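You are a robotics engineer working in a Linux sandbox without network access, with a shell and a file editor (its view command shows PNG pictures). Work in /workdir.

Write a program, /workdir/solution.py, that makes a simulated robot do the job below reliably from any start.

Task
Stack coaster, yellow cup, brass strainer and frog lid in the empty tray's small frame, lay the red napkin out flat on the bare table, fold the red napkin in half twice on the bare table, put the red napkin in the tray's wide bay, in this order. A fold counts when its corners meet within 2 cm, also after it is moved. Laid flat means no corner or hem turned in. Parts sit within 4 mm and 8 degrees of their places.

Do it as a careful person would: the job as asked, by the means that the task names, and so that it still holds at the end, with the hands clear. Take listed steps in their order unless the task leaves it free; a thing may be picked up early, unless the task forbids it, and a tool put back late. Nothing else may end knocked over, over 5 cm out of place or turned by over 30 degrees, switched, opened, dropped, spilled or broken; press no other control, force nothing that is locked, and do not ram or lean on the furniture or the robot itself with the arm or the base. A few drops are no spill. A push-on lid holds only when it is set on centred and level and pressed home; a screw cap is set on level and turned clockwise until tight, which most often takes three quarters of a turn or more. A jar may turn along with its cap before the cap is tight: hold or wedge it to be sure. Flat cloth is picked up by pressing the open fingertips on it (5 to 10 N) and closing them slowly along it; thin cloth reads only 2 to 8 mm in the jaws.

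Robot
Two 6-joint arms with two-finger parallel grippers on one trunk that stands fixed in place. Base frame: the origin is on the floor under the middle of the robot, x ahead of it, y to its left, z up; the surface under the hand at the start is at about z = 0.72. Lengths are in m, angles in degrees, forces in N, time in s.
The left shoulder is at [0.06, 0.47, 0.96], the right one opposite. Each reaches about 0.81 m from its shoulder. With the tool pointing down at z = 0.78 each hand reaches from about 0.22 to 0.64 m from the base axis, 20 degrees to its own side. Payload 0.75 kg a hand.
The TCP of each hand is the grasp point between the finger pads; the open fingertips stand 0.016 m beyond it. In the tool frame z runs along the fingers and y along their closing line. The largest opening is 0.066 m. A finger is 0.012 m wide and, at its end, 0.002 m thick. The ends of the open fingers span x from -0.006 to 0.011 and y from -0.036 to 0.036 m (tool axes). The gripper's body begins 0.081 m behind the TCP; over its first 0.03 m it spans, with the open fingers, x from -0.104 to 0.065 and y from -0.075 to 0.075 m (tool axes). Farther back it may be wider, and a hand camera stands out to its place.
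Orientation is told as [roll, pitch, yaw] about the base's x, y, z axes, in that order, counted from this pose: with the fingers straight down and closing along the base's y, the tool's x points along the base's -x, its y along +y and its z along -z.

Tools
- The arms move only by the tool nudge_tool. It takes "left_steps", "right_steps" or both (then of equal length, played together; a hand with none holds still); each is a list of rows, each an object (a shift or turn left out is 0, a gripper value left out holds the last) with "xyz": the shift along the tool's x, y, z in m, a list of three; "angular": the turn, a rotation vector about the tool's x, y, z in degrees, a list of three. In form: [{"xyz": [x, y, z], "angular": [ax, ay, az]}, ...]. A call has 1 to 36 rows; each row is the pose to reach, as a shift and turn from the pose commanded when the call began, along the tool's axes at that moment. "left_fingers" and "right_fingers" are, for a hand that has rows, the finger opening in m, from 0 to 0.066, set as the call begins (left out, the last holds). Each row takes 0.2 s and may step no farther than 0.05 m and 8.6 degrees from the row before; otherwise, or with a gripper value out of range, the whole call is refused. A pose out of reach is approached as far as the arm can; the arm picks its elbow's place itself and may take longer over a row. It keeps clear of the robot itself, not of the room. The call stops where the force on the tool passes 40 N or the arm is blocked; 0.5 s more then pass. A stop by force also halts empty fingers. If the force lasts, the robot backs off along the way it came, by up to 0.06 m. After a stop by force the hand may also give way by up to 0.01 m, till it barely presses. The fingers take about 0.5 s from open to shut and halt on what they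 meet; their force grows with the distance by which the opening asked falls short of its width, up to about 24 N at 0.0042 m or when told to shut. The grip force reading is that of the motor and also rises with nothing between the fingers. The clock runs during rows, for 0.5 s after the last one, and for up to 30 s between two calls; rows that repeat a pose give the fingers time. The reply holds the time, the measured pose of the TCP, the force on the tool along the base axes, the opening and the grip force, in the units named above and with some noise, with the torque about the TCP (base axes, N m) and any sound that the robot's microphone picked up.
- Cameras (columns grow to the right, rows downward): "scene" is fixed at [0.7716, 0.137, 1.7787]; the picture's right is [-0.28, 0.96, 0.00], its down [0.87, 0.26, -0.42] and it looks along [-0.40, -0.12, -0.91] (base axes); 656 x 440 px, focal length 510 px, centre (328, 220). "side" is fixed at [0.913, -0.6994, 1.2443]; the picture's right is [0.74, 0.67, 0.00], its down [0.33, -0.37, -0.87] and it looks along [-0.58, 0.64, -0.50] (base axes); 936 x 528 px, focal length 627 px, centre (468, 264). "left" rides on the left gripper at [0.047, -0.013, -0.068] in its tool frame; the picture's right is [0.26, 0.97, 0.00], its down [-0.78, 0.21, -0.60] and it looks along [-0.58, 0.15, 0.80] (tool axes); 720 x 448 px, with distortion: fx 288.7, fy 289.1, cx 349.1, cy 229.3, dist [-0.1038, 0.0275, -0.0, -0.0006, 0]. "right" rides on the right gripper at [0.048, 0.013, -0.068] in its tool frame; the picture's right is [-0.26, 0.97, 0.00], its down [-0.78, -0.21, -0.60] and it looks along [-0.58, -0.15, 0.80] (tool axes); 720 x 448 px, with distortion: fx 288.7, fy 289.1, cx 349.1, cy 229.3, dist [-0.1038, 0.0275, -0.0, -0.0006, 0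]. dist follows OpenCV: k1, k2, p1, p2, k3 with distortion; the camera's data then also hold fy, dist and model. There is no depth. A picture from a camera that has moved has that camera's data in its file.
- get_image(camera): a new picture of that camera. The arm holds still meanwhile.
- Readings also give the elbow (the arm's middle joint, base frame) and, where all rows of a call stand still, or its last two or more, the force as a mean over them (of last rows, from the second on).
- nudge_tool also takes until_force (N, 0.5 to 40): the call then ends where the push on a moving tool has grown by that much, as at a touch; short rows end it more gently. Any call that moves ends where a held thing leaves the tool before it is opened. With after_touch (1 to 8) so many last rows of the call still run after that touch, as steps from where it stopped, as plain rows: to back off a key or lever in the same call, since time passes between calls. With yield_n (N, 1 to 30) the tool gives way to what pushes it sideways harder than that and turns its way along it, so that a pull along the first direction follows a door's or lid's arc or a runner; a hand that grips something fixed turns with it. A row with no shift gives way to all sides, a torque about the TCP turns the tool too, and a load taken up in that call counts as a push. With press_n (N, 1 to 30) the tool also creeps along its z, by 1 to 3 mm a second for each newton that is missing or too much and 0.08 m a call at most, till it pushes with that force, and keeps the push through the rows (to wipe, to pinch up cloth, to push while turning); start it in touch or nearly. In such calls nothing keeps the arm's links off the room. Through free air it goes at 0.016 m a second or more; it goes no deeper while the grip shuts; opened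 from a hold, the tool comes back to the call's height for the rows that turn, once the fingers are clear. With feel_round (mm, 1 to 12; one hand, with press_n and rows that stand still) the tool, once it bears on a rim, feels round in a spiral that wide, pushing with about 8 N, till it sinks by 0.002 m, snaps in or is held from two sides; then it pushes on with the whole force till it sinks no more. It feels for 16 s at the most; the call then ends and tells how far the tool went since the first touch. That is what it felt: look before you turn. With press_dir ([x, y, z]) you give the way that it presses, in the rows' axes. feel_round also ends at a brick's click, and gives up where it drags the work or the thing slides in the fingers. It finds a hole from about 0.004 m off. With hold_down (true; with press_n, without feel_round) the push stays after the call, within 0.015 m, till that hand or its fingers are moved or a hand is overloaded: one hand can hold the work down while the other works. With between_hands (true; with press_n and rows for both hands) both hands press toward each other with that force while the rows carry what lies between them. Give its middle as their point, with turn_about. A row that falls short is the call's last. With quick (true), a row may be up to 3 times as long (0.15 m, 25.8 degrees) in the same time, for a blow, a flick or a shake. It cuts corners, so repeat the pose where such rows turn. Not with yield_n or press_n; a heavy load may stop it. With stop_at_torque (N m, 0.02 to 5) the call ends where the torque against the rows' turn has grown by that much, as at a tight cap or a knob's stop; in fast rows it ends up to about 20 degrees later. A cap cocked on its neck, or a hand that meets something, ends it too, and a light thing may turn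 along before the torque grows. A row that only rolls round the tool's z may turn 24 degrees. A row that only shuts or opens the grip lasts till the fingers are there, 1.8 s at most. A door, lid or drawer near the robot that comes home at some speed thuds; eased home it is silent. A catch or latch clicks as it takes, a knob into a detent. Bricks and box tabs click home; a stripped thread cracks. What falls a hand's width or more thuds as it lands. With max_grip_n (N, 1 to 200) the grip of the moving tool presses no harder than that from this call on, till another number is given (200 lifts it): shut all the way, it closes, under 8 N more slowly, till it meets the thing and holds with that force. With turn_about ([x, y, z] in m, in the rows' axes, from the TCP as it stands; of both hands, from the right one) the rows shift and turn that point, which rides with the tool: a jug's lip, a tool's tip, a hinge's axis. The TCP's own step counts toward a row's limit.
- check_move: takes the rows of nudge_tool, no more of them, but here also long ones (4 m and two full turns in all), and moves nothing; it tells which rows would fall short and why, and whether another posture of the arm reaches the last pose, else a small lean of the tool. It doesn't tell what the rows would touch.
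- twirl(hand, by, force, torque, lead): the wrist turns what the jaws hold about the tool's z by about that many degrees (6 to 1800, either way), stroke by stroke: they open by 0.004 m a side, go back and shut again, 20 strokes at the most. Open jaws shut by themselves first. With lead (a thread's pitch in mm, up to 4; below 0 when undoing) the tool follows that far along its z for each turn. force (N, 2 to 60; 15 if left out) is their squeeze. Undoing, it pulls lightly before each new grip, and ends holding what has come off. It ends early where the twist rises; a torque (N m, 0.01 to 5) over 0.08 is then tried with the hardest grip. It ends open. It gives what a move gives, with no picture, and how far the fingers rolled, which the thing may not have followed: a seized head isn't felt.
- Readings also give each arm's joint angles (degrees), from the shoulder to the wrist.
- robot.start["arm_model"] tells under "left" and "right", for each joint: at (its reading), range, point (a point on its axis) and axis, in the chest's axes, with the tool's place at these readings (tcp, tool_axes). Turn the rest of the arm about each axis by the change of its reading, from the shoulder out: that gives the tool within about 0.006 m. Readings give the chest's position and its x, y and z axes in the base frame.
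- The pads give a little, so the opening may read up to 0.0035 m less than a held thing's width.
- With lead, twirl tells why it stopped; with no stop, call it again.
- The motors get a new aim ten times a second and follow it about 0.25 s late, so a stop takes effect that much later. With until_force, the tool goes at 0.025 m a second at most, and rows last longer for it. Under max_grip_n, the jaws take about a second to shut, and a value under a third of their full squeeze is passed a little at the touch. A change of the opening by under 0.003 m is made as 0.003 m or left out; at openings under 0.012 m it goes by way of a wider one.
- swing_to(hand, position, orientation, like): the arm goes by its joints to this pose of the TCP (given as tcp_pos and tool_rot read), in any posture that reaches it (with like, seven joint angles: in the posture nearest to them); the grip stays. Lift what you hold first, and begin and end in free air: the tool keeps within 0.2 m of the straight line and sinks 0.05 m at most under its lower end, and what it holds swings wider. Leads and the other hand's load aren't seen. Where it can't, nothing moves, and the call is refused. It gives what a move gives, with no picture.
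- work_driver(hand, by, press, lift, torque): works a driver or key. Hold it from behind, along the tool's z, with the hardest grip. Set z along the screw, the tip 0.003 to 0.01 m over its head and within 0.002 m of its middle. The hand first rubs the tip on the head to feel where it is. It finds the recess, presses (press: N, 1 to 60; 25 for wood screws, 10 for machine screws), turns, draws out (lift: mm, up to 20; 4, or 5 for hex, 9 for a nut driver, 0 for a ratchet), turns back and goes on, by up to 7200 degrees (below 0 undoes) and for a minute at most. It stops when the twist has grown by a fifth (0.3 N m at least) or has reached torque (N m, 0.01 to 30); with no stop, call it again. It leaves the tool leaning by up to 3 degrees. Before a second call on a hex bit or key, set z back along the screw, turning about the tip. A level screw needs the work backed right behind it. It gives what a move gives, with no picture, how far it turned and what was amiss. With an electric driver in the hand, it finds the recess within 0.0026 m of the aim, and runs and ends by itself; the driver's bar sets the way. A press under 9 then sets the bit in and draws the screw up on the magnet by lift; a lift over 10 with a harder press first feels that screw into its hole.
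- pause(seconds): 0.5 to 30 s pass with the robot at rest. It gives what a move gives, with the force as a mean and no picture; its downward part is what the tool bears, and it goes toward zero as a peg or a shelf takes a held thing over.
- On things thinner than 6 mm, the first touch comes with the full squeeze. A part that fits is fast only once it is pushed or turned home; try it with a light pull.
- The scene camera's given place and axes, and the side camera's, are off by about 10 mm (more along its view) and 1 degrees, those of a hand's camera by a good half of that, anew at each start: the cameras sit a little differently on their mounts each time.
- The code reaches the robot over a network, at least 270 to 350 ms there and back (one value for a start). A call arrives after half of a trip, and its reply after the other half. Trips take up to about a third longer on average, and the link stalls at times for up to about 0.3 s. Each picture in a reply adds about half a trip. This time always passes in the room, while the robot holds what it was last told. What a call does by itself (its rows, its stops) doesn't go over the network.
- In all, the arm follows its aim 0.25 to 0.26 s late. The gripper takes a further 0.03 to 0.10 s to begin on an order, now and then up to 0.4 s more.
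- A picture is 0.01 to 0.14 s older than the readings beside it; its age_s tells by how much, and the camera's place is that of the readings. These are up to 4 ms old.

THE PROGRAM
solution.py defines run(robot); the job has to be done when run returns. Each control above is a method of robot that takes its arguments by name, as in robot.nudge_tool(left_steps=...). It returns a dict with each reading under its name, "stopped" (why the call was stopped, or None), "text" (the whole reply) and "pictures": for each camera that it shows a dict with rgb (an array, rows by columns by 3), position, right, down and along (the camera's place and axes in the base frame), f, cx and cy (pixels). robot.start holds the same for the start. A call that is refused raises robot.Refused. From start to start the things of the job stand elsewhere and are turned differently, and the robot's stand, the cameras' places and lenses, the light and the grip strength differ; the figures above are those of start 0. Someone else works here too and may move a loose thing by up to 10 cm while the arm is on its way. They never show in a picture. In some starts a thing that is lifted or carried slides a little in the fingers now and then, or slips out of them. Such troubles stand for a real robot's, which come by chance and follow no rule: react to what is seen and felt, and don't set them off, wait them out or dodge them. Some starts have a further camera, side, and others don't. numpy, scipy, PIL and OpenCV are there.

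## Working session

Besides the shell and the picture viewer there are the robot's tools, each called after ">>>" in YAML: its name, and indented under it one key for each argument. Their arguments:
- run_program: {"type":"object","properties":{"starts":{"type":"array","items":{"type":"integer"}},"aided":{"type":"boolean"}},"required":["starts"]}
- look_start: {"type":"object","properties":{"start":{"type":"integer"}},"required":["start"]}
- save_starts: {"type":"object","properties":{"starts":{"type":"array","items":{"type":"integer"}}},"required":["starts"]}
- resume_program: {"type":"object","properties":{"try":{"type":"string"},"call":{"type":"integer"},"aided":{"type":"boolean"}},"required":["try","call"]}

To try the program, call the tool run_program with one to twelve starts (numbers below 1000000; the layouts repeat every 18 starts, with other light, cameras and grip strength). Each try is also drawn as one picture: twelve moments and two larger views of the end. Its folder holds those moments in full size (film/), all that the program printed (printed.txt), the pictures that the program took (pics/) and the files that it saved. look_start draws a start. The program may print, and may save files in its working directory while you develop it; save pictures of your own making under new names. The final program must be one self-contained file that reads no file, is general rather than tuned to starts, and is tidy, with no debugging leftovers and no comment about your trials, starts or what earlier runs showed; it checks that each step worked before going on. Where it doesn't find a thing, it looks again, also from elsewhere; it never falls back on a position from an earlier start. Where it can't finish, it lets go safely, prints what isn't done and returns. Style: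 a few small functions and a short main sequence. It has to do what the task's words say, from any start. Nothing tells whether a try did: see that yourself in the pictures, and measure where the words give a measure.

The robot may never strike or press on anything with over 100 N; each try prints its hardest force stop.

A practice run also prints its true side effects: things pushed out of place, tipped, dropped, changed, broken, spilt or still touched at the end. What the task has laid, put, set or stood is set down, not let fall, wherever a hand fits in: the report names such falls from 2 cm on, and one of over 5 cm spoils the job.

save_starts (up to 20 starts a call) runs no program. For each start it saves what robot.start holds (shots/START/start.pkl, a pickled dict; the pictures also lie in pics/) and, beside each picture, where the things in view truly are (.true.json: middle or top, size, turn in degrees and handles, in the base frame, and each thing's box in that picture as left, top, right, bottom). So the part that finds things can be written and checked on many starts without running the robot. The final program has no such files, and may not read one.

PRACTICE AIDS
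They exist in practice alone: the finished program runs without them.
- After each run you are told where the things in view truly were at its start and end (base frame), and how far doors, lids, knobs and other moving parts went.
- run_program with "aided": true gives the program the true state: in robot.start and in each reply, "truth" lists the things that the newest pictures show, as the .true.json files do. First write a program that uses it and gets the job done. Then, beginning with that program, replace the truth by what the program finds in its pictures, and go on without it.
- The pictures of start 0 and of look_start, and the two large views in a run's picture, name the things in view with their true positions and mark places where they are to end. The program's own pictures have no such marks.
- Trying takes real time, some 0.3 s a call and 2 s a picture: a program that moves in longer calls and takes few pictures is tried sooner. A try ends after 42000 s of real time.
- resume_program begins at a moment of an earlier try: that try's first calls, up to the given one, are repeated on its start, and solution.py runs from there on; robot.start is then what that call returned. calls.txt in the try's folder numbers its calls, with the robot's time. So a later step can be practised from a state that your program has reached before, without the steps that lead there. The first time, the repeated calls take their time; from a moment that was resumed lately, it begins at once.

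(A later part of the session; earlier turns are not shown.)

```bash
cd /workdir; mkdir -p bak/src_226; cp src/* bak/src_226/ 2>/dev/null; wc src/*; cat src/f_cloth.py; cat src/g_lay.py
```

```text
  109   413  3116 src/a_base.py
   91   719  5259 src/b1_room.py
  263  1608 13076 src/b2_robot.py
  286  1915 15279 src/c_vision.py
  176  1018  7748 src/d_survey.py
  209  1339 10186 src/e_stack.py
  179  1162  9159 src/f_cloth.py
  158  1081  8264 src/g_lay.py
  215  1388 10393 src/h_fold.py
  230  1496 11252 src/h_turn.py
   29   105  1050 src/i_main.py
 1945 12244 94782 total


# ---------------------------------------------------------------- seeing and gripping the napkin

SIDE = 0.268                 # length of a hem as it lies
HOLD = 0.121                 # half the distance between two hands that hold a hem by its corners
SWEEP = 0.057                # finger opening with which a corner is swept up
CREEP = 0.0035               # how far pressed fingertips slide away from the shoulder

Corner = namedtuple("Corner", "tip inward angle")


class Outline:
    """The napkin's outline in a square area of a picture, taken to lie at a height over the table."""

    def __init__(self, view, middle, half, height=0.003):
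        cell = max(0.0007, half / 280)
        points = grid(middle[:2] - half, middle[:2] + half, cell, height)
        tints, seen = view.from_above(points)
        red = ndimage.binary_opening(seen & (tints[..., 0] - tints[..., 1] > (.2 if isinstance(view.mount, Arm) else .4)))
        hidden = cv2.morphologyEx(red.astype(np.uint8), cv2.MORPH_CLOSE, np.ones((61, 61))) * ~seen
        rims = cv2.findContours(red | hidden, cv2.RETR_EXTERNAL, cv2.CHAIN_APPROX_NONE)[0]
        rim = max(rims, key=cv2.contourArea, default=np.zeros((1, 1, 2), np.int32))
        column, row = rim[:, 0].T
        run = np.r_[0, np.cumsum(norm(np.diff(points[row, column], axis=0)))]
        even = np.searchsorted(run, np.arange(0, run[-1] + 1e-6, 0.001)).clip(0, len(run) - 1)
        self.rim = points[row, column][even]
        self.real = ndimage.binary_erosion(seen, iterations=4)[row, column][even]
        self.area = cv2.contourArea(rim) * cell ** 2
        self.middle = points[cv2.fillPoly(np.zeros(red.shape, np.uint8), [rim], 1) > 0].mean(0)

    def tips(self, span=22, widest=125):
        """Its corners anticlockwise, as judged over span mm of the rim."""
        back, ahead = (unit(np.roll(self.rim, step, 0) - self.rim) for step in (span, -span))
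        sharp = np.where(np.cross(ahead, back)[:, 2] > 0, dot(back, ahead), -1) + 1e-9 * np.arange(len(back))
        peaks = (sharp == ndimage.maximum_filter1d(sharp, 2 * span, mode="wrap")) & (sharp > np.cos(np.radians(widest)))
        found = []
        for index in np.flatnonzero(peaks & ndimage.minimum_filter1d(self.real, span, mode="wrap")):
            near, inward = np.take(self.rim, index + np.arange(-6, 7), 0, mode="wrap"), back[index] + ahead[index]
            found.append(Corner(near[np.argmin(near @ inward)], heading(inward), np.degrees(np.arccos(sharp[index]))))
        return found

    def tip_near(self, point, within, **options):
        """The corner that is nearest to a point, or None."""
        near = [corner for corner in self.tips(**options) if norm((corner.tip - point)[:2]) < within]
        return min(near, key=lambda corner: norm((corner.tip - point)[:2]), default=None)

    def farthest(self, corner, way):
        """The point of the rim near a corner that lies farthest along a way; None if that is out of sight."""
        near = norm((self.rim - corner)[:, :2]) < .045
        index = np.argmax(self.rim @ way + near)
        return self.rim[index] if near[index] and self.real[index] else None

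    def squared(self, corner, ways):
        """Where the two outermost edges near a corner would meet, given the ways out across them; None if hidden."""
        tip = self.farthest(corner, ways.sum(0))
        if tip is None:
            return None
        beyond = (self.rim[self.real & (norm(self.rim - tip) < .03)] - tip) @ ways.T
        return at_height(tip + beyond.max(0) @ ways, 0)

    def fills(self, length, width, slack):
        """Whether it is about a rectangle of this size."""
        size = sorted(cv2.minAreaRect(self.rim[:, :2].astype(np.float32))[1])
        return np.allclose(size, [width, length], atol=slack) and self.area > (.92 - 6 * slack) * size[0] * size[1]

    def corners(self):
        """Its outermost points near left, near right, far right and far left."""
        yaw = wrap(cv2.minAreaRect(self.rim[:, :2].astype(np.float32))[2], 90)
        return np.array([self.rim[np.argmax(self.rim @ toward(yaw + 135 + 90 * k))] for k in range(4)])


def overview(rig, height=0.003):
    """The napkin's outline in the scene picture."""
    return Outline(look_over(rig), np.array([rig.room.edge + .2, TRAY.place[1] - .3]), 0.5, height)


def pinch_pose(tip, inward, bite, yaw, lean):
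    """The fingertips on the table either side of a corner, reaching in from its tip as far as the bite."""
    pose = hand_pose([0, 0, 0], yaw, lean)
    end = apply(pose, np.outer(np.linspace(-.006, .011, 18), [1, 0, 0]))
    low = end[:, 2].min()
    return shifted(pose, at_height(tip + toward(inward) * (bite - max(end[end[:, 2] < low + .003] @ toward(inward))), -low))


def stance(rig, arm, tip, inward):
    """What the hand's easiest pinch of a corner costs, and its pose."""
    bite, best = (P.get('bl', .025), P.get('cl', 35)) if arm is rig.left else (P.get('br', .0185), 10)
    options = np.array(list(product(range(-30, 31, 5), range(-20, 51, 5))))
    poses = np.array([pinch_pose(tip, inward, bite, inward + turn_, lean) for turn_, lean in options])
    over = rig.room.arm_strain(arm, poses, SWEEP)[1].max(1)
    brink = poses[:, 0, 3] - np.abs(poses[:, 0, 1]) * SWEEP / 2 < rig.room.edge
    costs = np.abs(options - [0, best]) @ [2, 1] + 3000 * np.maximum(over + .003, 0) + NO_WAY * (brink | (over > .005))
    return costs.min(), poses[costs.argmin()]


def cheapest(rig, arm, options, width):
    """Of these poses, each with a cost, the best one that the arm can take."""
    over = rig.room.arm_strain(arm, np.array([pose for _, pose in options]), width)[1].max(1)
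    return options[np.argmin([cost for cost, _ in options] + 1e4 * np.maximum(over + .008, 0))][1]


def has_cloth(*arms):
    return all(.0006 < arm.width < .012 for arm in arms)


def viewpoint(rig, arm, point, yaw, lean, away):
    """A pose in reach, at about this heading and lean, from which the hand sees a point on the table."""
    return cheapest(rig, arm, [(abs(aside) + more, aimed(at_height(point, 0), yaw + aside, lean + more, away))
                               for aside in range(-40, 41, 10) for more in range(0, 46, 5)], OPEN)


def close_up(rig, arm, tip, inward):
    """Looks at a corner with the hand, and returns where its tip truly is; None if it is not there."""
    yaw = heading(stance(rig, arm, tip, inward)[1][:3, 1]) - 90
    for lean, away in ((-5, .08), (15, .12)):
        rig.travel({arm: viewpoint(rig, arm, tip, yaw, lean, away)}, over=.1, grip=SWEEP)
        if corner := Outline(rig.look(arm), tip, .07).tip_near(tip, .03, widest=140):
            return corner
    return None


def sweep(rig, arm, goal):
    """Sets the open fingertips on the table and shuts them on the cloth between them."""
    aim = {arm: shifted(goal, toward(heading(arm.shoulder - goal[:3, 3])) * CREEP)}
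    rig.steer(lifted(aim, .03), give=(0.003, 10, 10, 5), grip=SWEEP, max_grip_n=200)
    rig.lower(aim, hover=.014, within=.002)
    rig.press(arm, 6, 3)
    arm.floor = np.clip(arm.tip[2] - goal[2, 3] + .001, -.005, .002)
    DBG('pressed', arm, goal)
    for force in (6, 4, 3):
        if arm.width > .012:
            rig.press(arm, force, 2, grip=0)
    return has_cloth(arm)


def pinch_corner(rig, arm, corner):
    """Takes a corner of a single layer by its tip."""
    found = close_up(rig, arm, corner.tip, corner.inward)
    cost, goal = stance(rig, arm, (found or corner).tip, corner.inward)
    return found and cost < NO_WAY and sweep(rig, arm, goal)


def edge_pose(point, yaw, lean):
    """A hand with the lowest part of its fingertips on a point."""
    return hand_pose(point, yaw, lean) @ frame(position=[-.0025 - .0085 * np.clip(lean / 8, -1, 1), 0, 0])


def poise(rig, arm, point, width):
    """Brings the fingertips down to a point."""
    goal = {arm: cheapest(rig, arm, [(lean, edge_pose(point, heading(point - arm.shoulder), lean)) for lean in range(0, 46, 5)], width)}
    rig.travel(lifted(goal, .03), over=.09, grip=width)
    rig.move(goal, speed=0.04, free=False)


def stroke_out(rig, arm, corner, way):
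    """Brushes a corner that stands up outward and down."""
    poise(rig, arm, at_height(corner - way * .03, .01), .012)
    rig.steer({arm: shifted(arm.pose, at_height(corner + way * .035, .007) - arm.tip)}, give=LEVEL, speed=0.04)
    DBG('stroked', arm, corner)
    rig.steer(lifted(now([arm]), .05), give=FREE)


def tow(rig, point, by, width=.04):
    """Draws the fingertips along the table, and the cloth with them unless it is held."""
    arm = min(rig.arms, key=lambda arm: norm(point + by / 2 - arm.shoulder) + (arm.tip[2] < TABLE + .015))
    poise(rig, arm, at_height(point, .004), width)
    rig.press(arm, 3, 3)
    rig.steer({arm: shifted(arm.pose, by + unit(by) * .01)}, give=LEVEL, speed=0.05, **arm.pressing(3))
    rig.steer(lifted(now([arm]), .05), give=FREE)


def let_go(rig, arms, width=0.045):
    """Opens and lifts those of the hands that are not wide open."""
    if arms := [arm for arm in arms if arm.width < .063]:
        rig.stay(arms, grip=width)
        rig.steer(lifted(now(arms), .05), give=FREE, speed=0.08)




# ---------------------------------------------------------------- laying the napkin out

def lane(room, x, half):
    """The lowest and highest y along which a thing of this half width can be drawn over bare table toward x."""
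    free = [y for y in np.arange(DISH.place[1], TRAY.place[1], .005)
            if room.bare([at_height([x + ahead, y], 0) for ahead in np.arange(0, SIDE, .02)], 0.005)]
    if len(free) * .005 < SIDE:
        raise Trouble("there is no room on the table for the napkin")
    half = min(half, (free[-1] - free[0]) / 2)
    return free[0] + half, free[-1] - half


def lay_site(room):
    """Where the middle of the flat napkin's near hem is to lie."""
    x = max(room.edge + .035, .29)
    return at_height([x, np.clip(0, *lane(room, x, SIDE / 2 + .05))], 0)


def take_wad(rig, arm, wad, yaw):
    """Pinches a wad of the heaped napkin lightly, at about this heading."""
    goal = cheapest(rig, arm, [(abs(turn_) + lean, hand_pose(wad, yaw + turn_, lean))
                               for turn_ in range(-70, 71, 10) for lean in range(0, 41, 5)], .06)
    rig.travel({arm: shifted(goal, UP * .07)}, grip=.06, max_grip_n=12)
    if rig.room.top_near(wad, 0) > TABLE and not still_there(DISH, rig.look(arm)):
        return False
    rig.lower({arm: goal}, hover=.035, within=.002)
    rig.press(arm, 6, 3)
    rig.press(arm, 6, 1, grip=0)
    return arm.width > .001


def draw_out(rig, heap, site):
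    """Draws the heap low out of the dish and round a bend, hand after hand, so that two corners trail flat."""
    yaw = DISH.yaw + 90
    wad = at_height(heap + toward(yaw - 10) * .043, .075)
    bend = at_height([site[0] + .075, min(TRAY.place[1] - .225, DISH.place[1] + .39)], .065)
    way = [(wad, yaw), *zip(np.linspace(wad + toward(yaw) * P.get('knee', .13), bend - [0, .04, 0], 6), np.linspace(yaw, 88, 6)),
           (bend + [.025, -.01, 0], 70), (bend + [.095, 0, -.015], 50)]
    for arm, about in ((rig.right, 0), (rig.left, -180)):
        part = list(takewhile(lambda station: norm((station[0] - arm.shoulder)[:2]) < .7, way))
        if len(part) < 2 or not take_wad(rig, arm, at_height(part[0][0], .008), part[0][1] + about):
            return
        twist, way = heading(arm.pose[:3, 1]) - 90 - part[0][1], way[len(part) - 1:]
        part.append((at_height(part[-1][0], .015), part[-1][1]))
        rig.steer(*[{arm: hand_pose(tip, yaw + twist, 10)} for tip, yaw in part], speed=0.1, free=False)
        let_go(rig, [arm])
        park(rig)


def lies_flat(room, outline):
    """Whether the napkin lies square to the robot on the bare table, stretched out and with four sharp corners."""
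    corners = outline.corners()
    sides, diagonals = (norm(corners - np.roll(corners, step, 0)) for step in (1, 2))
    return (sides.min() > .235 and diagonals.min() > .338 and outline.area > .062
            and room.bare(.92 * corners + .08 * outline.middle, 0)
            and abs(heading(corners[2:].sum(0) - corners[:2].sum(0))) < 12
            and all(outline.tip_near(corner, .012, span=16, widest=145) for corner in corners))


def handy(rig, arm, tip, inward, margin=.012, cost=110):
    """Whether a hand can pinch a corner there."""
    return rig.room.bare([tip], margin) and stance(rig, arm, tip, inward)[0] < cost


def fetch(rig, arm, tip, inward):
    """Draws a corner over the bare table into the reach of the hand that is to pinch it."""
    point, shifts = tip + toward(inward) * .035, [toward(way) * by for way in range(0, 360, 20) for by in np.arange(.04, .21, .02)]
    for shift in sorted(shifts, key=lambda shift: norm(tip + shift - arm.shoulder) + 2 * norm(shift)):
        if handy(rig, arm, tip + shift, inward, .02, 100):
            bare = [place for place in np.linspace(point, point + toward(inward) * .1, 6) if rig.room.bare([place], .025)]
            return bare and tow(rig, bare[0], shift)


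def best_pair(rig, outline, tried, slant):
    """A corner for each hand: best both ends of a straight hem, and not at places that have been tried.

    The hem that trailed out of the dish is the one without twists. slant tells how it was last left.
    """
    def cost(pair):
        chord = pair[1].tip - pair[0].tip
        first, last = (np.argmin(norm(outline.rim - corner.tip)) for corner in pair)
        rim = np.roll(outline.rim, -first, 0)[:(last - first) % len(outline.rim) + 1]
        bulge, askew = np.abs(np.cross(rim - rim[0], unit(chord))).max(), wrap(heading(chord) + 90)
        return (bulge + max(.17 - norm(chord), 0) / 2 + np.interp(askew, [-180, -105, 0, 105, 180], [.3, 0, 0, .005, .3])
                + sum(max(angle - 98, 0) / 600 - .02 * handy(rig, arm, tip, inward) for arm, (tip, inward, angle) in zip(rig.arms, pair))
                + abs(askew - slant) / 700
                + sum(.03 for tips in tried if norm(tips - [corner.tip for corner in pair]).max() < .045))

    pairs = [pair for pair in permutations(outline.tips(widest=140), 2) if norm(pair[0].tip - pair[1].tip) > .1]
    if not pairs:
        raise Trouble("cannot see two corners of the napkin")
    return min(pairs, key=cost)


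def straighten(rig, corner):
    """Pulls the hem straight between the right hand and its other corner, and returns that as it then lies."""
    chord, arm = rig.right.tip - corner.tip, rig.right
    if norm(chord) > .23:
        return corner
    way, yaw = heading(chord) + np.clip(wrap(-40 - heading(chord)), -25, 25), heading(arm.pose[:3, 1]) - 90
    rig.steer(lifted(now([arm]), .04), *[
        {arm: hand_pose(at_height(corner.tip + toward(way) * away, height), yaw + share * wrap(way + 135 - yaw), 10)}
        for away, height, share in ((.205, .1, .6), (.235, .08, 1), (.24, .04, 1))], speed=0.1, free=False)
    corner = Outline(rig.look(), corner.tip, .18).tip_near(corner.tip + toward(way - 90) * .04, .1, widest=125)
    DBG('pulled', corner, way)
    return corner


def spread(rig, site, half):
    """Lifts the napkin by the two held corners, twice half apart, and lays it down from its far hem to the site."""
    def hem(ahead, height, lean=10):
        return {arm: hand_pose(site + [ahead, half * side, height + arm.floor], -45 * side, lean)
                for arm, side in zip(rig.arms, (1, -1))}

    far = min(.345, .675 - site[0])
    rig.steer(lifted(now(rig.arms), .04), speed=0.08)
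    rig.steer(hem(.08, .15), hem(.2, .31, 35), hem(far, .30, 55), give=(0.003, 15, 20, 15), free=False)
    rig.steer(hem(far - .005, .245, 55), hem(.205, .21, 35), hem(.125, .16, 20), hem(.055, .08), hem(.012, .025),
              give=(0.002, 15, 20, 15), speed=0.1, free=False)
    rig.steer(hem(.002, .006), speed=0.06, free=False)


def lay_by(rig, pair, site):
    """Lays the napkin out by two corners. False if it did not come to that."""
    DBG('hem', dict(zip(rig.arms, pair)))
    for arm, (tip, inward, _), least in zip(rig.arms, pair, (rig.room.edge + .02, 0)):
        if not handy(rig, arm, np.maximum(tip, [least, -1, 0]), inward):
            fetch(rig, arm, tip, inward)
            return False
    other = pinch_corner(rig, rig.right, pair[1]) and straighten(rig, pair[0])
    if not (other and has_cloth(rig.right) and pinch_corner(rig, rig.left, other)):
        return False
    sharp = max(other.angle, pair[1].angle) < 110
    spread(rig, site, HOLD if sharp else np.clip(norm(rig.left.tip - rig.right.tip) / 2, .085, HOLD))
    rig.steer({rig.left: shifted(tilted(rig.left.pose, 135, P.get('back', 25)), -UP * .003)}, speed=0.06, free=False)
    DBG('release', rig.left)
    return True


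def lay_out(rig):
    """Lays the napkin out flat on the bare table."""
    tried, slant = [], 0
    for attempt in range(P.get('lay', 14)):
        outline, site = overview(rig), lay_site(rig.room)
        if lies_flat(rig.room, outline):
            return
        with suppress(Trouble):
            if norm((outline.middle - DISH.place)[:2]) < .12:
                slant = 60
                draw_out(rig, overview(rig, .02).middle, site)
            else:
                pair = best_pair(rig, outline, tried, slant)
                tried.append(np.array([corner.tip for corner in pair]))
                slant *= not lay_by(rig, pair, site)
        let_go(rig, rig.arms)
    raise Trouble("the napkin does not lie flat")
```

```bash
cd /workdir; cat src/h_fold.py; cat src/h_turn.py; cat src/i_main.py
```

```text
# ---------------------------------------------------------------- the first fold
# The hands pinch both ends of the napkin's middle line and lift it by them. Then they draw it toward the robot
# and down, so that the two hanging halves come to lie on each other.
P = {}

RIDGE = (0.001, 20, 6, 3)    # how readily hands yield that hold this line
HEMS = ([0, 3], [1, 2])      # near and far corner of the left and the right hem
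# Stations of the draw: distance from its end, height, and tilt of the hands.
DRAW = [(.215, .15, 10), (.21, .128, 10), (.16, .105, 12), (.11, .083, 17), (.055, .055, 25), (0, .02, 35)]


def radial(arm, point, line):
    """The heading along a line that points away from the arm's shoulder."""
    outward = heading(point - arm.shoulder)
    return outward + wrap(line - outward, 180)


def hem_axes(corners, hem):
    """The directions along a hem, and out of the cloth there."""
    near, far = corners[hem]
    along = unit(far - near)
    return along, np.cross(along, UP) * np.sign(np.cross(along, UP) @ (near - corners.mean(0)))


def hem_ends(outlines, corners, hem):
    """Both ends of a hem, each in the outline for its corner; None where hidden."""
    along, out = hem_axes(corners, hem)
    return [outlines[k].farthest(corners[k], way * along + .3 * out) for k, way in zip(hem, (-1, 1))]


def corner_outlines(rig, corners, hems):
    """The napkin's outline at both ends of each hand's hem, as that hand sees it from above."""
    outlines, line = {}, heading(corners[0] - corners[1])
    for ends in zip(*hems.values()):
        rig.travel({arm: aimed(at_height(corners[k], 0), radial(arm, corners.mean(0), line), 0, .09)
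                    for arm, k in zip(hems, ends)}, over=.07, grip=.06)
        for arm, k in zip(hems, ends):
            outlines[k] = Outline(rig.look(arm), .6 * corners[k] + .4 * corners.mean(0), .14)
    return outlines


def inspect(rig):
    """The napkin's outline, its corners, and the outline at each, once those that look blunt are stroked out."""
    for strokes_left in (2, 1, 0):
        whole = overview(rig)
        corners = whole.corners()
        outlines = corner_outlines(rig, corners, dict(zip(rig.arms, HEMS)))
        blunt = [(arm, corners[k]) for arm, hem in zip(rig.arms, HEMS) for k in hem
                 if not outlines[k].tip_near(corners[k], .035, span=14, widest=110)]
        if not (blunt and strokes_left):
            return whole, corners, outlines
        for arm, corner in blunt:
            stroke_out(rig, arm, corner, unit(corner - corners.mean(0)))


def hem_middle(whole, outlines, corners, hem):
    """The point that is to be pinched on a hem; None if the hem is not where it was."""
    (along, out), ends = hem_axes(corners, hem), hem_ends(outlines, corners, hem)
    if any(end is None for end in ends):
        return None
    quarter = max(norm(ends[1] - ends[0]), .26) / 4
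    middle = ends[1] - along * (quarter + .069) if hem == HEMS[0] else ends[0] + along * (quarter + .0675)
    rim = np.vstack([whole.rim] + [outlines[k].rim[outlines[k].real] for k in hem]) - middle
    rim = rim[(np.abs(rim @ along) < .03) & (np.abs(rim @ out) < .035)]
    if len(rim) < 30:
        return None
    return at_height(middle + out * (np.median(rim @ out) - .014), .002)


def line_grips(rig, points, width):
    """Both hands' poses on two points: in reach, clear of each other and leaning inward a little."""
    leans, line = np.arange(-50, 51, 5), heading(points[0] - points[1])
    picks = np.indices((len(leans), len(leans))).reshape(2, -1)
    poses = {arm: np.array([tilted(edge_pose(point, radial(arm, np.mean(points, 0), line), lean), line - 90, P.get('bias', 0)) for lean in leans])[pick]
             for arm, point, pick in zip(rig.arms, points, picks)}
    strain = rig.room.strain(poses, dict.fromkeys(poses, width + .008), rig.arms).max(1)
    best = np.argmin(((np.abs(leans - 2.5) - 12.5) ** 2 + 30 * (leans < 0))[picks].sum(0) / 1e6 + strain)
    DBG('grips', leans[picks[:, best]], strain[best], points)
    return {arm: poses[arm][best] for arm in poses} if strain[best] < Room.MARGIN else None


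def bear_down(rig, shifts, grip=None, force=8):
    """Presses the hands on the table while their fingertips swing along it, about the point where the arm gives."""
    swings = {arm: np.r_[shift[:2], 0, np.cross(shift, UP) / .28] for arm, shift in shifts.items()}
    down = -unit(sum(arm.pose[2, :3] for arm in shifts))
    rig.send({arm: [arm.row(nudged(arm.sent, swing * share)) for share in (.5, 1, 1)] for arm, swing in swings.items()},
             grip, {"press_n": force, "press_dir": down.tolist()})


def ease_off(rig, arms):
    """Raises pressed hands until their fingertips just leave the table."""
    pressed = now(arms)
    for _ in range(8):
        if low := {arm: pose for arm, pose in pressed.items() if arm.tip[2] < pose[2, 3] + .0007}:
            rig.move(lifted(low, .0025))
    DBG('eased', pressed)


def land(rig, arm, goal):
    """Presses the open fingertips on the cloth, again and again until they are centred on the goal."""
    aim, inward = goal, unit((arm.shoulder - goal[:3, 3]) * [1, 1, 0])
    for attempt in range(3):
        for height in (.05, .03)[not attempt:]:
            rig.move(lifted({arm: aim}, height))
        rig.move({arm: aim}, speed=0.04, free=False)
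        bear_down(rig, {arm: inward * .0056})
        miss = (arm.tip - goal[:3, 3]) * [1, 1, 0]
        DBG('land', arm, goal)
        if abs(miss @ goal[:3, 1]) < .002 and norm(miss) < .0045:
            break
        aim = shifted(aim, -.55 * miss)


def pinch_line(rig, goals, width):
    """Shuts both hands on the cloth, so that one straight ridge rises between them."""
    rig.travel(lifted(goals, .04), over=.06, give=RIDGE, grip=width, max_grip_n=200)
    DBG('before', goals, width)
    for arm in sorted(goals, key=lambda arm: goals[arm][0, 3]):
        land(rig, arm, goals[arm])
    DBG('stage', goals, width)
    for share in P.get('grips', (.75, .5)):
        shifts = {arm: goal[:3, 1] * ((goal[:3, 3] - arm.tip) @ goal[:3, 1]) * .8 for arm, goal in goals.items()}
        bear_down(rig, shifts, share * width)
        DBG('stage', goals, width)
    ease_off(rig, goals)
    rig.stay(goals, grip=0)


def pinch_middle(rig):
    """Pinches the napkin's middle line, anew if it slips, and pulls it taut.

    Returns the poses of the hands as if they held it so on the table, or None.
    """
    for width in (.033, .036, .039):
        whole, corners, outlines = inspect(rig)
        points = [hem_middle(whole, outlines, corners, hem) for hem in HEMS]
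        if any(point is None for point in points) or not (goals := line_grips(rig, points, width)):
            continue
        line = points[0] - points[1]
        pull = unit(line) * np.clip(.26 - norm(line), .01, .03) / 2
        held = {arm: shifted(goals[arm], pull * side) for arm, side in zip(rig.arms, (1, -1))}
        pinch_line(rig, goals, width)
        for wider, (arm, hem, point) in product((.003, .006, .003), zip(rig.arms, HEMS, points)):
            if not has_cloth(arm):
                moved = hem_middle(whole, corner_outlines(rig, corners, {arm: hem}), corners, hem)
                if moved is not None:
                    pinch_line(rig, {arm: shifted(goals[arm], moved - point)}, width + wider)
        if has_cloth(*rig.arms):
            rig.steer(lifted(now(rig.arms), .015), lifted(held, .03), give=RIDGE, speed=0.06)
            DBG('trial')
            if has_cloth(*rig.arms):
                return held
            rig.steer(lifted(goals, .002), give=RIDGE, speed=0.05, free=False)
        bear_down(rig, {arm: 0 * UP for arm in rig.arms}, width)
        let_go(rig, rig.arms, width)
    return None


def carried(held, place, yaw, tilt):
    """The hands that hold a line, moved so that it lies at a place across a heading, and tilted toward that."""
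    left, right = (pose[:3, 3] for pose in held.values())
    motion = level(place, yaw) @ np.linalg.inv(level(at_height((left + right) / 2, 0), heading(left - right) - 90))
    return {arm: tilted(motion @ pose, yaw, tilt) for arm, pose in held.items()}


def draw_stations(held, end):
    return [carried(held, end + [ahead, 0, height], 0, tilt) for ahead, height, tilt in DRAW]


def draw_ends(rig):
    """Points where the draw can end, each with a cost: best with a gap to the dish, and in reach of the left hand."""
    x = max(rig.room.edge + .016, .305)
    low, high = lane(rig.room, x, SIDE / 2 + .012)
    ends = [at_height([x + ahead, aside], 0)
            for aside in np.linspace(max(low, -.1), max(min(high, .12), low), 13) for ahead in (0, .012, .025)]
    return [(abs(end[1] - max(.045, low + .07)) + abs(end[0] - .33) + 4 * max(norm((end - rig.left.shoulder)[:2]) - .55, 0), end)
            for end in ends]


def easiest_end(rig, held):
    """The end of the draw for which the hands have to turn aside least."""
    def cost(option):
        stations = fill(draw_stations(held, option[1]), 0.04, 12)
        eased, strain = rig.ease(stations, RIDGE)
        twist = max(norm(gap(planned[arm], poses[arm])[1][::2]) for planned, poses in zip(stations, eased) for arm in held)
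        return option[0] + 15 * strain + .2 * twist

    return min(draw_ends(rig), key=cost)[1]


def draw_down(rig, held):
    """Lifts the pinched line, draws the napkin down toward the robot and lets go."""
    line = rig.left.tip - rig.right.tip
    (ahead, height, tilt), yaw, end = DRAW[0], wrap(heading(line) - 90), easiest_end(rig, held)
    first, last = at_height(rig.right.tip + line / 2, height), end + [ahead, 0, height]
    rig.steer(lifted(held, height - .005), give=RIDGE, speed=0.08)
    rig.steer(*[carried(held, first + (last - first) * share ** 2, yaw * (1 - share), tilt * share)
                for share in (.25, .5, .75, 1)], give=RIDGE, speed=0.1)
    DBG('hang')
    rig.steer(*draw_stations(held, end)[1:], give=RIDGE, speed=0.06)
    DBG('down', end)
    rig.stay(rig.arms, grip=.025)
    rig.steer({arm: shifted(arm.pose, [-.012, 0, .03]) for arm in rig.arms}, speed=0.05)
    rig.steer(lifted(now(rig.arms), .05), give=FREE)


def fold_once(rig):
    """Folds the flat napkin in half. True if it then lies as a neat strip."""
    held = pinch_middle(rig)
    if not held:
        return False
    draw_down(rig, held)
    return overview(rig).fills(.283, .143, .018)


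# ---------------------------------------------------------------- the second fold, and stowing
# One hand lifts an end of the folded napkin a little by its crease. The other one passes a finger under the raised
# hem and along it to the open corner. So it takes all layers there by their faces, flat and in line.

# Stations of that finger: shares of its depth and of the hem, height and share of its roll; and height of the crease.
SLIDE = [(-.9, 1, .03, 1, .05), (-.3, 1, .014, 1, .05), (.95, 1, .004, 1, .05), (1, 1, .028, 1, .05), (1, .45, .02, .5, .04), (1, 0, .014, 0, .025)]


class End:
    """The right (side 1) or left end of the folded napkin. Its axes run into the cloth, to the crease and up."""

    def __init__(self, corner, yaw, side, opposite=None):
        self.corner, self.yaw, self.side, self.opposite = at_height(corner, 0), yaw, side, opposite
        self.axes = np.array([toward(yaw), toward(yaw + 90 * side), UP])

    def at(self, *offset):
        return self.corner + np.array(offset) @ self.axes

    def sight(self, view):
        """Puts the open corner where a picture shows it. False if it does not."""
        corner = Outline(view, self.corner, .08, .006).squared(self.corner, -self.axes[:2])
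        DBG('sight', self, corner)
        self.corner = self.corner if corner is None else corner
        return corner is not None

    def crease_hand(self, tip, share):
        """The hand that holds the crease, after a share of the turn."""
        return tilted(hand_pose(tip, self.yaw + 190 + 135 * share), self.yaw - 125, 32)

    def corner_hand(self, tip, tilt, lean, roll=0):
        """The hand that holds the open corner, tilted into the cloth, leaning and rolled away from the crease."""
        return tilted(hand_pose(tip, self.yaw - (90 + roll) * self.side, lean), self.yaw, tilt)


def standing(pose, width, point):
    """The tilted hand, opened to a width, with the middle of its lower fingertip just over a point."""
    edge = apply(pose, [[x, -np.sign(pose[2, 1]) * (width / 2 + .002), 0] for x in (-.006, .011)])
    return shifted(pose, point - np.r_[edge.mean(0)[:2], edge[:, 2].min()])


def pinch_crease(rig, arm, end, guess, along, tilt):
    """Pins the layers near the crease's end with one fingertip, and rolls the crease up against it with the other."""
    width = .036
    rig.travel({arm: viewpoint(rig, arm, guess, end.yaw + 180, 20, .09)}, grip=width, max_grip_n=200)
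    crease = Outline(rig.look(arm), guess, .07, .006).squared(guess, end.axes[:2] * [[-1], [1]])
    if crease is None:
        return False
    DBG('crease', end, crease)

    def hand(lean, short):
        pose = tilted(hand_pose(crease, end.yaw + 180, lean), end.yaw - 90 * end.side, tilt)
        return standing(pose, width, crease + [along + short, P.get('edge', .012), .002] @ end.axes)

    goal = cheapest(rig, arm, [(abs(lean - 20) + 1500 * short, hand(lean, short))
                               for lean in range(5, 56, 5) for short in np.arange(0, .041, .005)], width)
    end.short = max((goal[:3, 3] - crease) @ end.axes[0] - along, 0)
    rig.steer({arm: shifted(goal, UP * .03)})
    rig.lower({arm: goal}, hover=.012, within=.003)
    for grip in np.linspace(width, .009, 4):
        behind = (arm.tip - goal[:3, 3]) @ end.axes[1] + P.get('follow', .3) * (width - grip) / 2
        bear_down(rig, {arm: -end.axes[1] * behind * (grip < width)}, grip, P.get('fm', 5))
        DBG('closing', arm)
    ease_off(rig, [arm])
    rig.stay([arm], grip=0)
    DBG('pinched', end, arm)
    return has_cloth(arm)


def take_corner(rig, arm, lifter, end, bite):
    """Raises the pinched crease, slides a finger in under it and on to the open corner, and shuts the hand there."""
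    def raised(height):
        return {lifter: shifted(pinch, [0, -height ** 2 / .22, height] @ end.axes)}

    inset, slit = (.024, P.get('slit', .006)) if end.side > 0 else (.03, P.get('slit3', .03))

    def slide(tilt, lean, back, roll):
        run = (lifter.tip - end.corner) @ end.axes[1] - inset - .005
        return [{arm: standing(end.corner_hand(end.corner, tilt, lean - back * rolled, roll * rolled), OPEN if into < 1 else slit,
                               end.at(into * bite, inset + run * share, height))} | raised(crease)
                for into, share, height, rolled, crease in SLIDE]

    pinch = tilted(lifter.pose, end.yaw - 90 * end.side, max(30 - np.degrees(abs(lifter.pose[2, 1])), 0))
    rig.steer(raised(.03), raised(.05), speed=0.05)
    if not (end.sight(rig.look(arm)) and has_cloth(lifter)):
        rig.steer(raised(.015), speed=0.05)
        return False
    way = min((slide(*angles) for angles in product((57, 53, 49, 45), (10, -5), (0, 12, 24), (0, 15, 30))),
              key=lambda way: max(rig.strain(way), .002))
    for part, grip in ((way[:2], None), (way[2:3], None), ([{arm: way[3][arm]}], slit), (way[4:], None)):
        rig.steer(*part, give=(.001, 5, 10, 10), speed=0.05, grip=grip)
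        DBG('slide', end, arm)
    end.bite, end.span = end.axes @ (arm.tip - end.corner), max((pinch[:3, 3] - arm.tip) @ end.axes[1], .095)
    end.ear = bite + .006
    rig.stay([arm], grip=0)
    return has_cloth(arm, lifter)


def slip_off(rig, arm):
    """Opens the hand a little and draws it back along its fingers."""
    rig.stay([arm], grip=.024)
    rig.steer({arm: arm.pose @ frame(position=-UP * .065)}, give=FREE, speed=0.06)


def take_end(rig, side, along, bite, tilt, thickness):
    """Takes an end of the folded napkin in both hands, anew while layers are missing. Returns the end, or None."""
    lifter, taker = rig.arms[::side]
    for least in (thickness, thickness, 0, 0):
        corners = overview(rig).corners()
        crease, corner, opposite = corners[[1, 2, 3] if side > 0 else [0, 3, 2]]
        end = End(corner, heading(side * np.array([1, -1, -1, 1]) @ corners), side, opposite)
        DBG('end', end)
        rig.travel({taker: end.corner_hand(end.at(-.03, -.01, .085), 30, 0)}, grip=OPEN, max_grip_n=200)
        taken = pinch_crease(rig, lifter, end, crease, along, tilt) and take_corner(rig, taker, lifter, end, bite)
        DBG('taken', end, taken)
        if taken and taker.width > least:
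            return end
        tilt = np.clip(tilt + (2 if has_cloth(lifter) else -3), 4, 12)
        for arm in (taker, lifter):
            slip_off(rig, arm)
    return None


def turn_over(rig, end):
    """Draws the strip along by its held end, turns that over like a page and lays it on the other end.

    How high the end is lifted sets the length of the upper half. If that is short, it drags the lower corner along.
    """
    def hands(angle, radius):
        ray, share = [-np.cos(np.radians(angle)), 0, np.sin(np.radians(angle))] @ far.axes, angle / 180
        tip = far.at(-SIDE / 2, end.bite[1] - P.get('out', .002) * share, .004) + ray * radius
        return {rig.left: far.crease_hand(tip + far.axes[1] * (end.span - .002 - .002 * share) + ray * ((end.ear - .008) * share - end.short), share),
                rig.right: far.corner_hand(tip, 60 - 50 * share, 10)}

    def swing(*stations):
        rig.steer(*[hands(*station) for station in stations], give=(.002, 15, 20, 15), speed=0.06)
        view, lower, before = rig.look(rig.right), End(far.corner, -90, -1), far.corner
        view.clear[:, :int(view.project(rig.right.tip)[0]) + 10] = 0
        lower.sight(view)
        far.corner = lower.corner
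        DBG('far', far)
        return far.corner[1] - before[1]

    x, y, _ = end.opposite
    clear = DISH.place[1] + .085 * np.abs(toward(DISH.yaw)).sum()
    far, lift, reach = End([x, min(max(clear + SIDE / 2 + .01, (x - .42) / 2), y)], 90, 1), SIDE / 2 - end.ear - P.get('lift', .0105), SIDE / 2 - end.ear - P.get('reach', .007)
    first = hands(25, .09)
    ahead = far.axes[0] * max(rig.right.tip[1] - first[rig.right][1, 3] - .04, 0)
    rig.steer({arm: shifted(first[arm], ahead) for arm in rig.arms}, give=(.002, 15, 20, 15), speed=0.06, free=False)
    swing((25, .09), (60, .08))
    for attempt in range(3):
        swing((90, lift), (120, lift - .005))
        dragged = swing((145, reach), (165, reach))
        if dragged < .005:
            break
        swing((130, lift - .015))
        lift += dragged / 2
    rig.steer(hands(P.get('last', 174), reach), give=(.002, 15, 20, 15), speed=0.04, free=False)
    DBG('far', far)
    smooth_off(rig, rig.arms, far.axes[0] * (end.ear + P.get('wipe', .025)))


def smooth_off(rig, arms, way):
    """Lets go of corners that stand up between the fingers, and wipes them down along a way."""
    rig.stay(arms, grip=P.get('op', .026))
    DBG('off', arms[-1])
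    rig.steer({arm: shifted(arm.pose, way + UP * .004) for arm in arms}, give=(.002, 15, 20, 15), speed=0.04)
    DBG('off', arms[-1])
    rig.steer(lifted(now(arms), .07), give=FREE)


def fold_again(rig):
    """Folds the strip in half."""
    end = take_end(rig, 1, P.get('along2', .025), P.get('bite2', .037), P.get('tilt2', 6), 0)
    if not end:
        return False
    turn_over(rig, end)
    return overview(rig).fills(.145, .14, .018)


def fold_napkin(rig):
    """Lays the napkin out and folds it twice; begins anew if a fold does not come out."""
    for attempt in range(P.get('tries', 3)):
        lay_out(rig)
        if fold_once(rig) and fold_again(rig):
            return
        let_go(rig, rig.arms)
    raise Trouble("the corners do not meet")


# Stations of the hand that lays the folded napkin down: x, y and height from its middle, lean and tilt.
STAND = [(-.005, -.07, .19, 30, 0), (-.005, -.074, .15, 30, 5), (.012, -.055, .122, 20, 15), (.02, -.012, .095, 13, 28),
         (.024, .018, .058, 12, 38), (.032, .028, .03, 12, 40), (.044, .032, .02, 12, 40)]


def make_room(rig):
    """Draws the folded napkin away from the stack, if a hand would not fit between them."""
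    corners = overview(rig).corners()
    by = corners[[0, 3], 1].mean() - TRAY.place[1] + .3
    if by > .015:
        tow(rig, corners[1:3].mean(0) + [0, .035, 0], toward(-90) * by)


def stow(rig):
    """Lifts the folded napkin by its open corner, stands it on its fold in the tray's wide bay and lays it down."""
    def hand(place, x, y, height, lean, tilt):
        return {rig.left: place @ tilted(hand_pose([x, y, height], 0, lean), -90, tilt)}

    make_room(rig)
    end = take_end(rig, -1, P.get('along3', .045), P.get('bite3', .05), P.get('tilt3', 9), .00205)
    if not end:
        raise Trouble("cannot pick up the folded napkin")
    slip_off(rig, rig.right)
    park(rig, [rig.right])
    here, bay = level(end.at(.07, .07, 0), end.yaw + 90), TRAY.pose @ frame(position=[0, .044, .006])
    rig.steer(*[hand(here, *station) for station in ((.04, .03, .07, 15, 32), (.01, .02, .13, 25, 15), (-.02, .03, .19, 30, 0))], speed=0.08)
    DBG('carry', 'up')
    rig.travel(hand(bay, 0, -.02, .28, 30, 0), over=.29, give=HELD, speed=0.12)
    for way in (STAND[:2], STAND[2:4], STAND[4:]):
        rig.steer(*[hand(bay, *station) for station in way], give=(.002, 15, 20, 15), speed=0.07)
        DBG('carry', 'lay')
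    slip_off(rig, rig.left)
    DBG('off', rig.left)
    if not overview(rig).fills(.145, .14, .03):
        raise Trouble("the napkin has come unfolded")


def DBG(*a):
    pass


# ---------------------------------------------------------------- the job

def withdraw(rig):
    """Sets down whatever the hands still hold, and takes them clear."""
    for arm in rig.arms:
        if .0006 < arm.width < .059:
            floor = rig.room.top_near(arm.tip, .03) + .003
            rig.move({arm: shifted(arm.pose, UP * min(0, floor - arm.tip[2]))}, speed=0.04, free=False, until_force=10)
            rig.stay([arm], grip=OPEN)
            rig.move(lifted(now([arm]), .06), speed=0.06)
    park(rig)


def run(robot):
    rig = Rig(robot)
    steps = {"find the things": survey,
             **{f"stack the {part.name}": partial(stack, part=part) for part in PARTS},
             "lay out and fold the napkin": fold_napkin,
             "put the napkin in the tray": stow}
    try:
        for name in list(steps):
            steps[name](rig)
            del steps[name]
    except Trouble as trouble:
        print(f"Not done: {'; '.join(steps)}. Reason: {trouble}.")
        with suppress(Trouble):
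            withdraw(rig)
```

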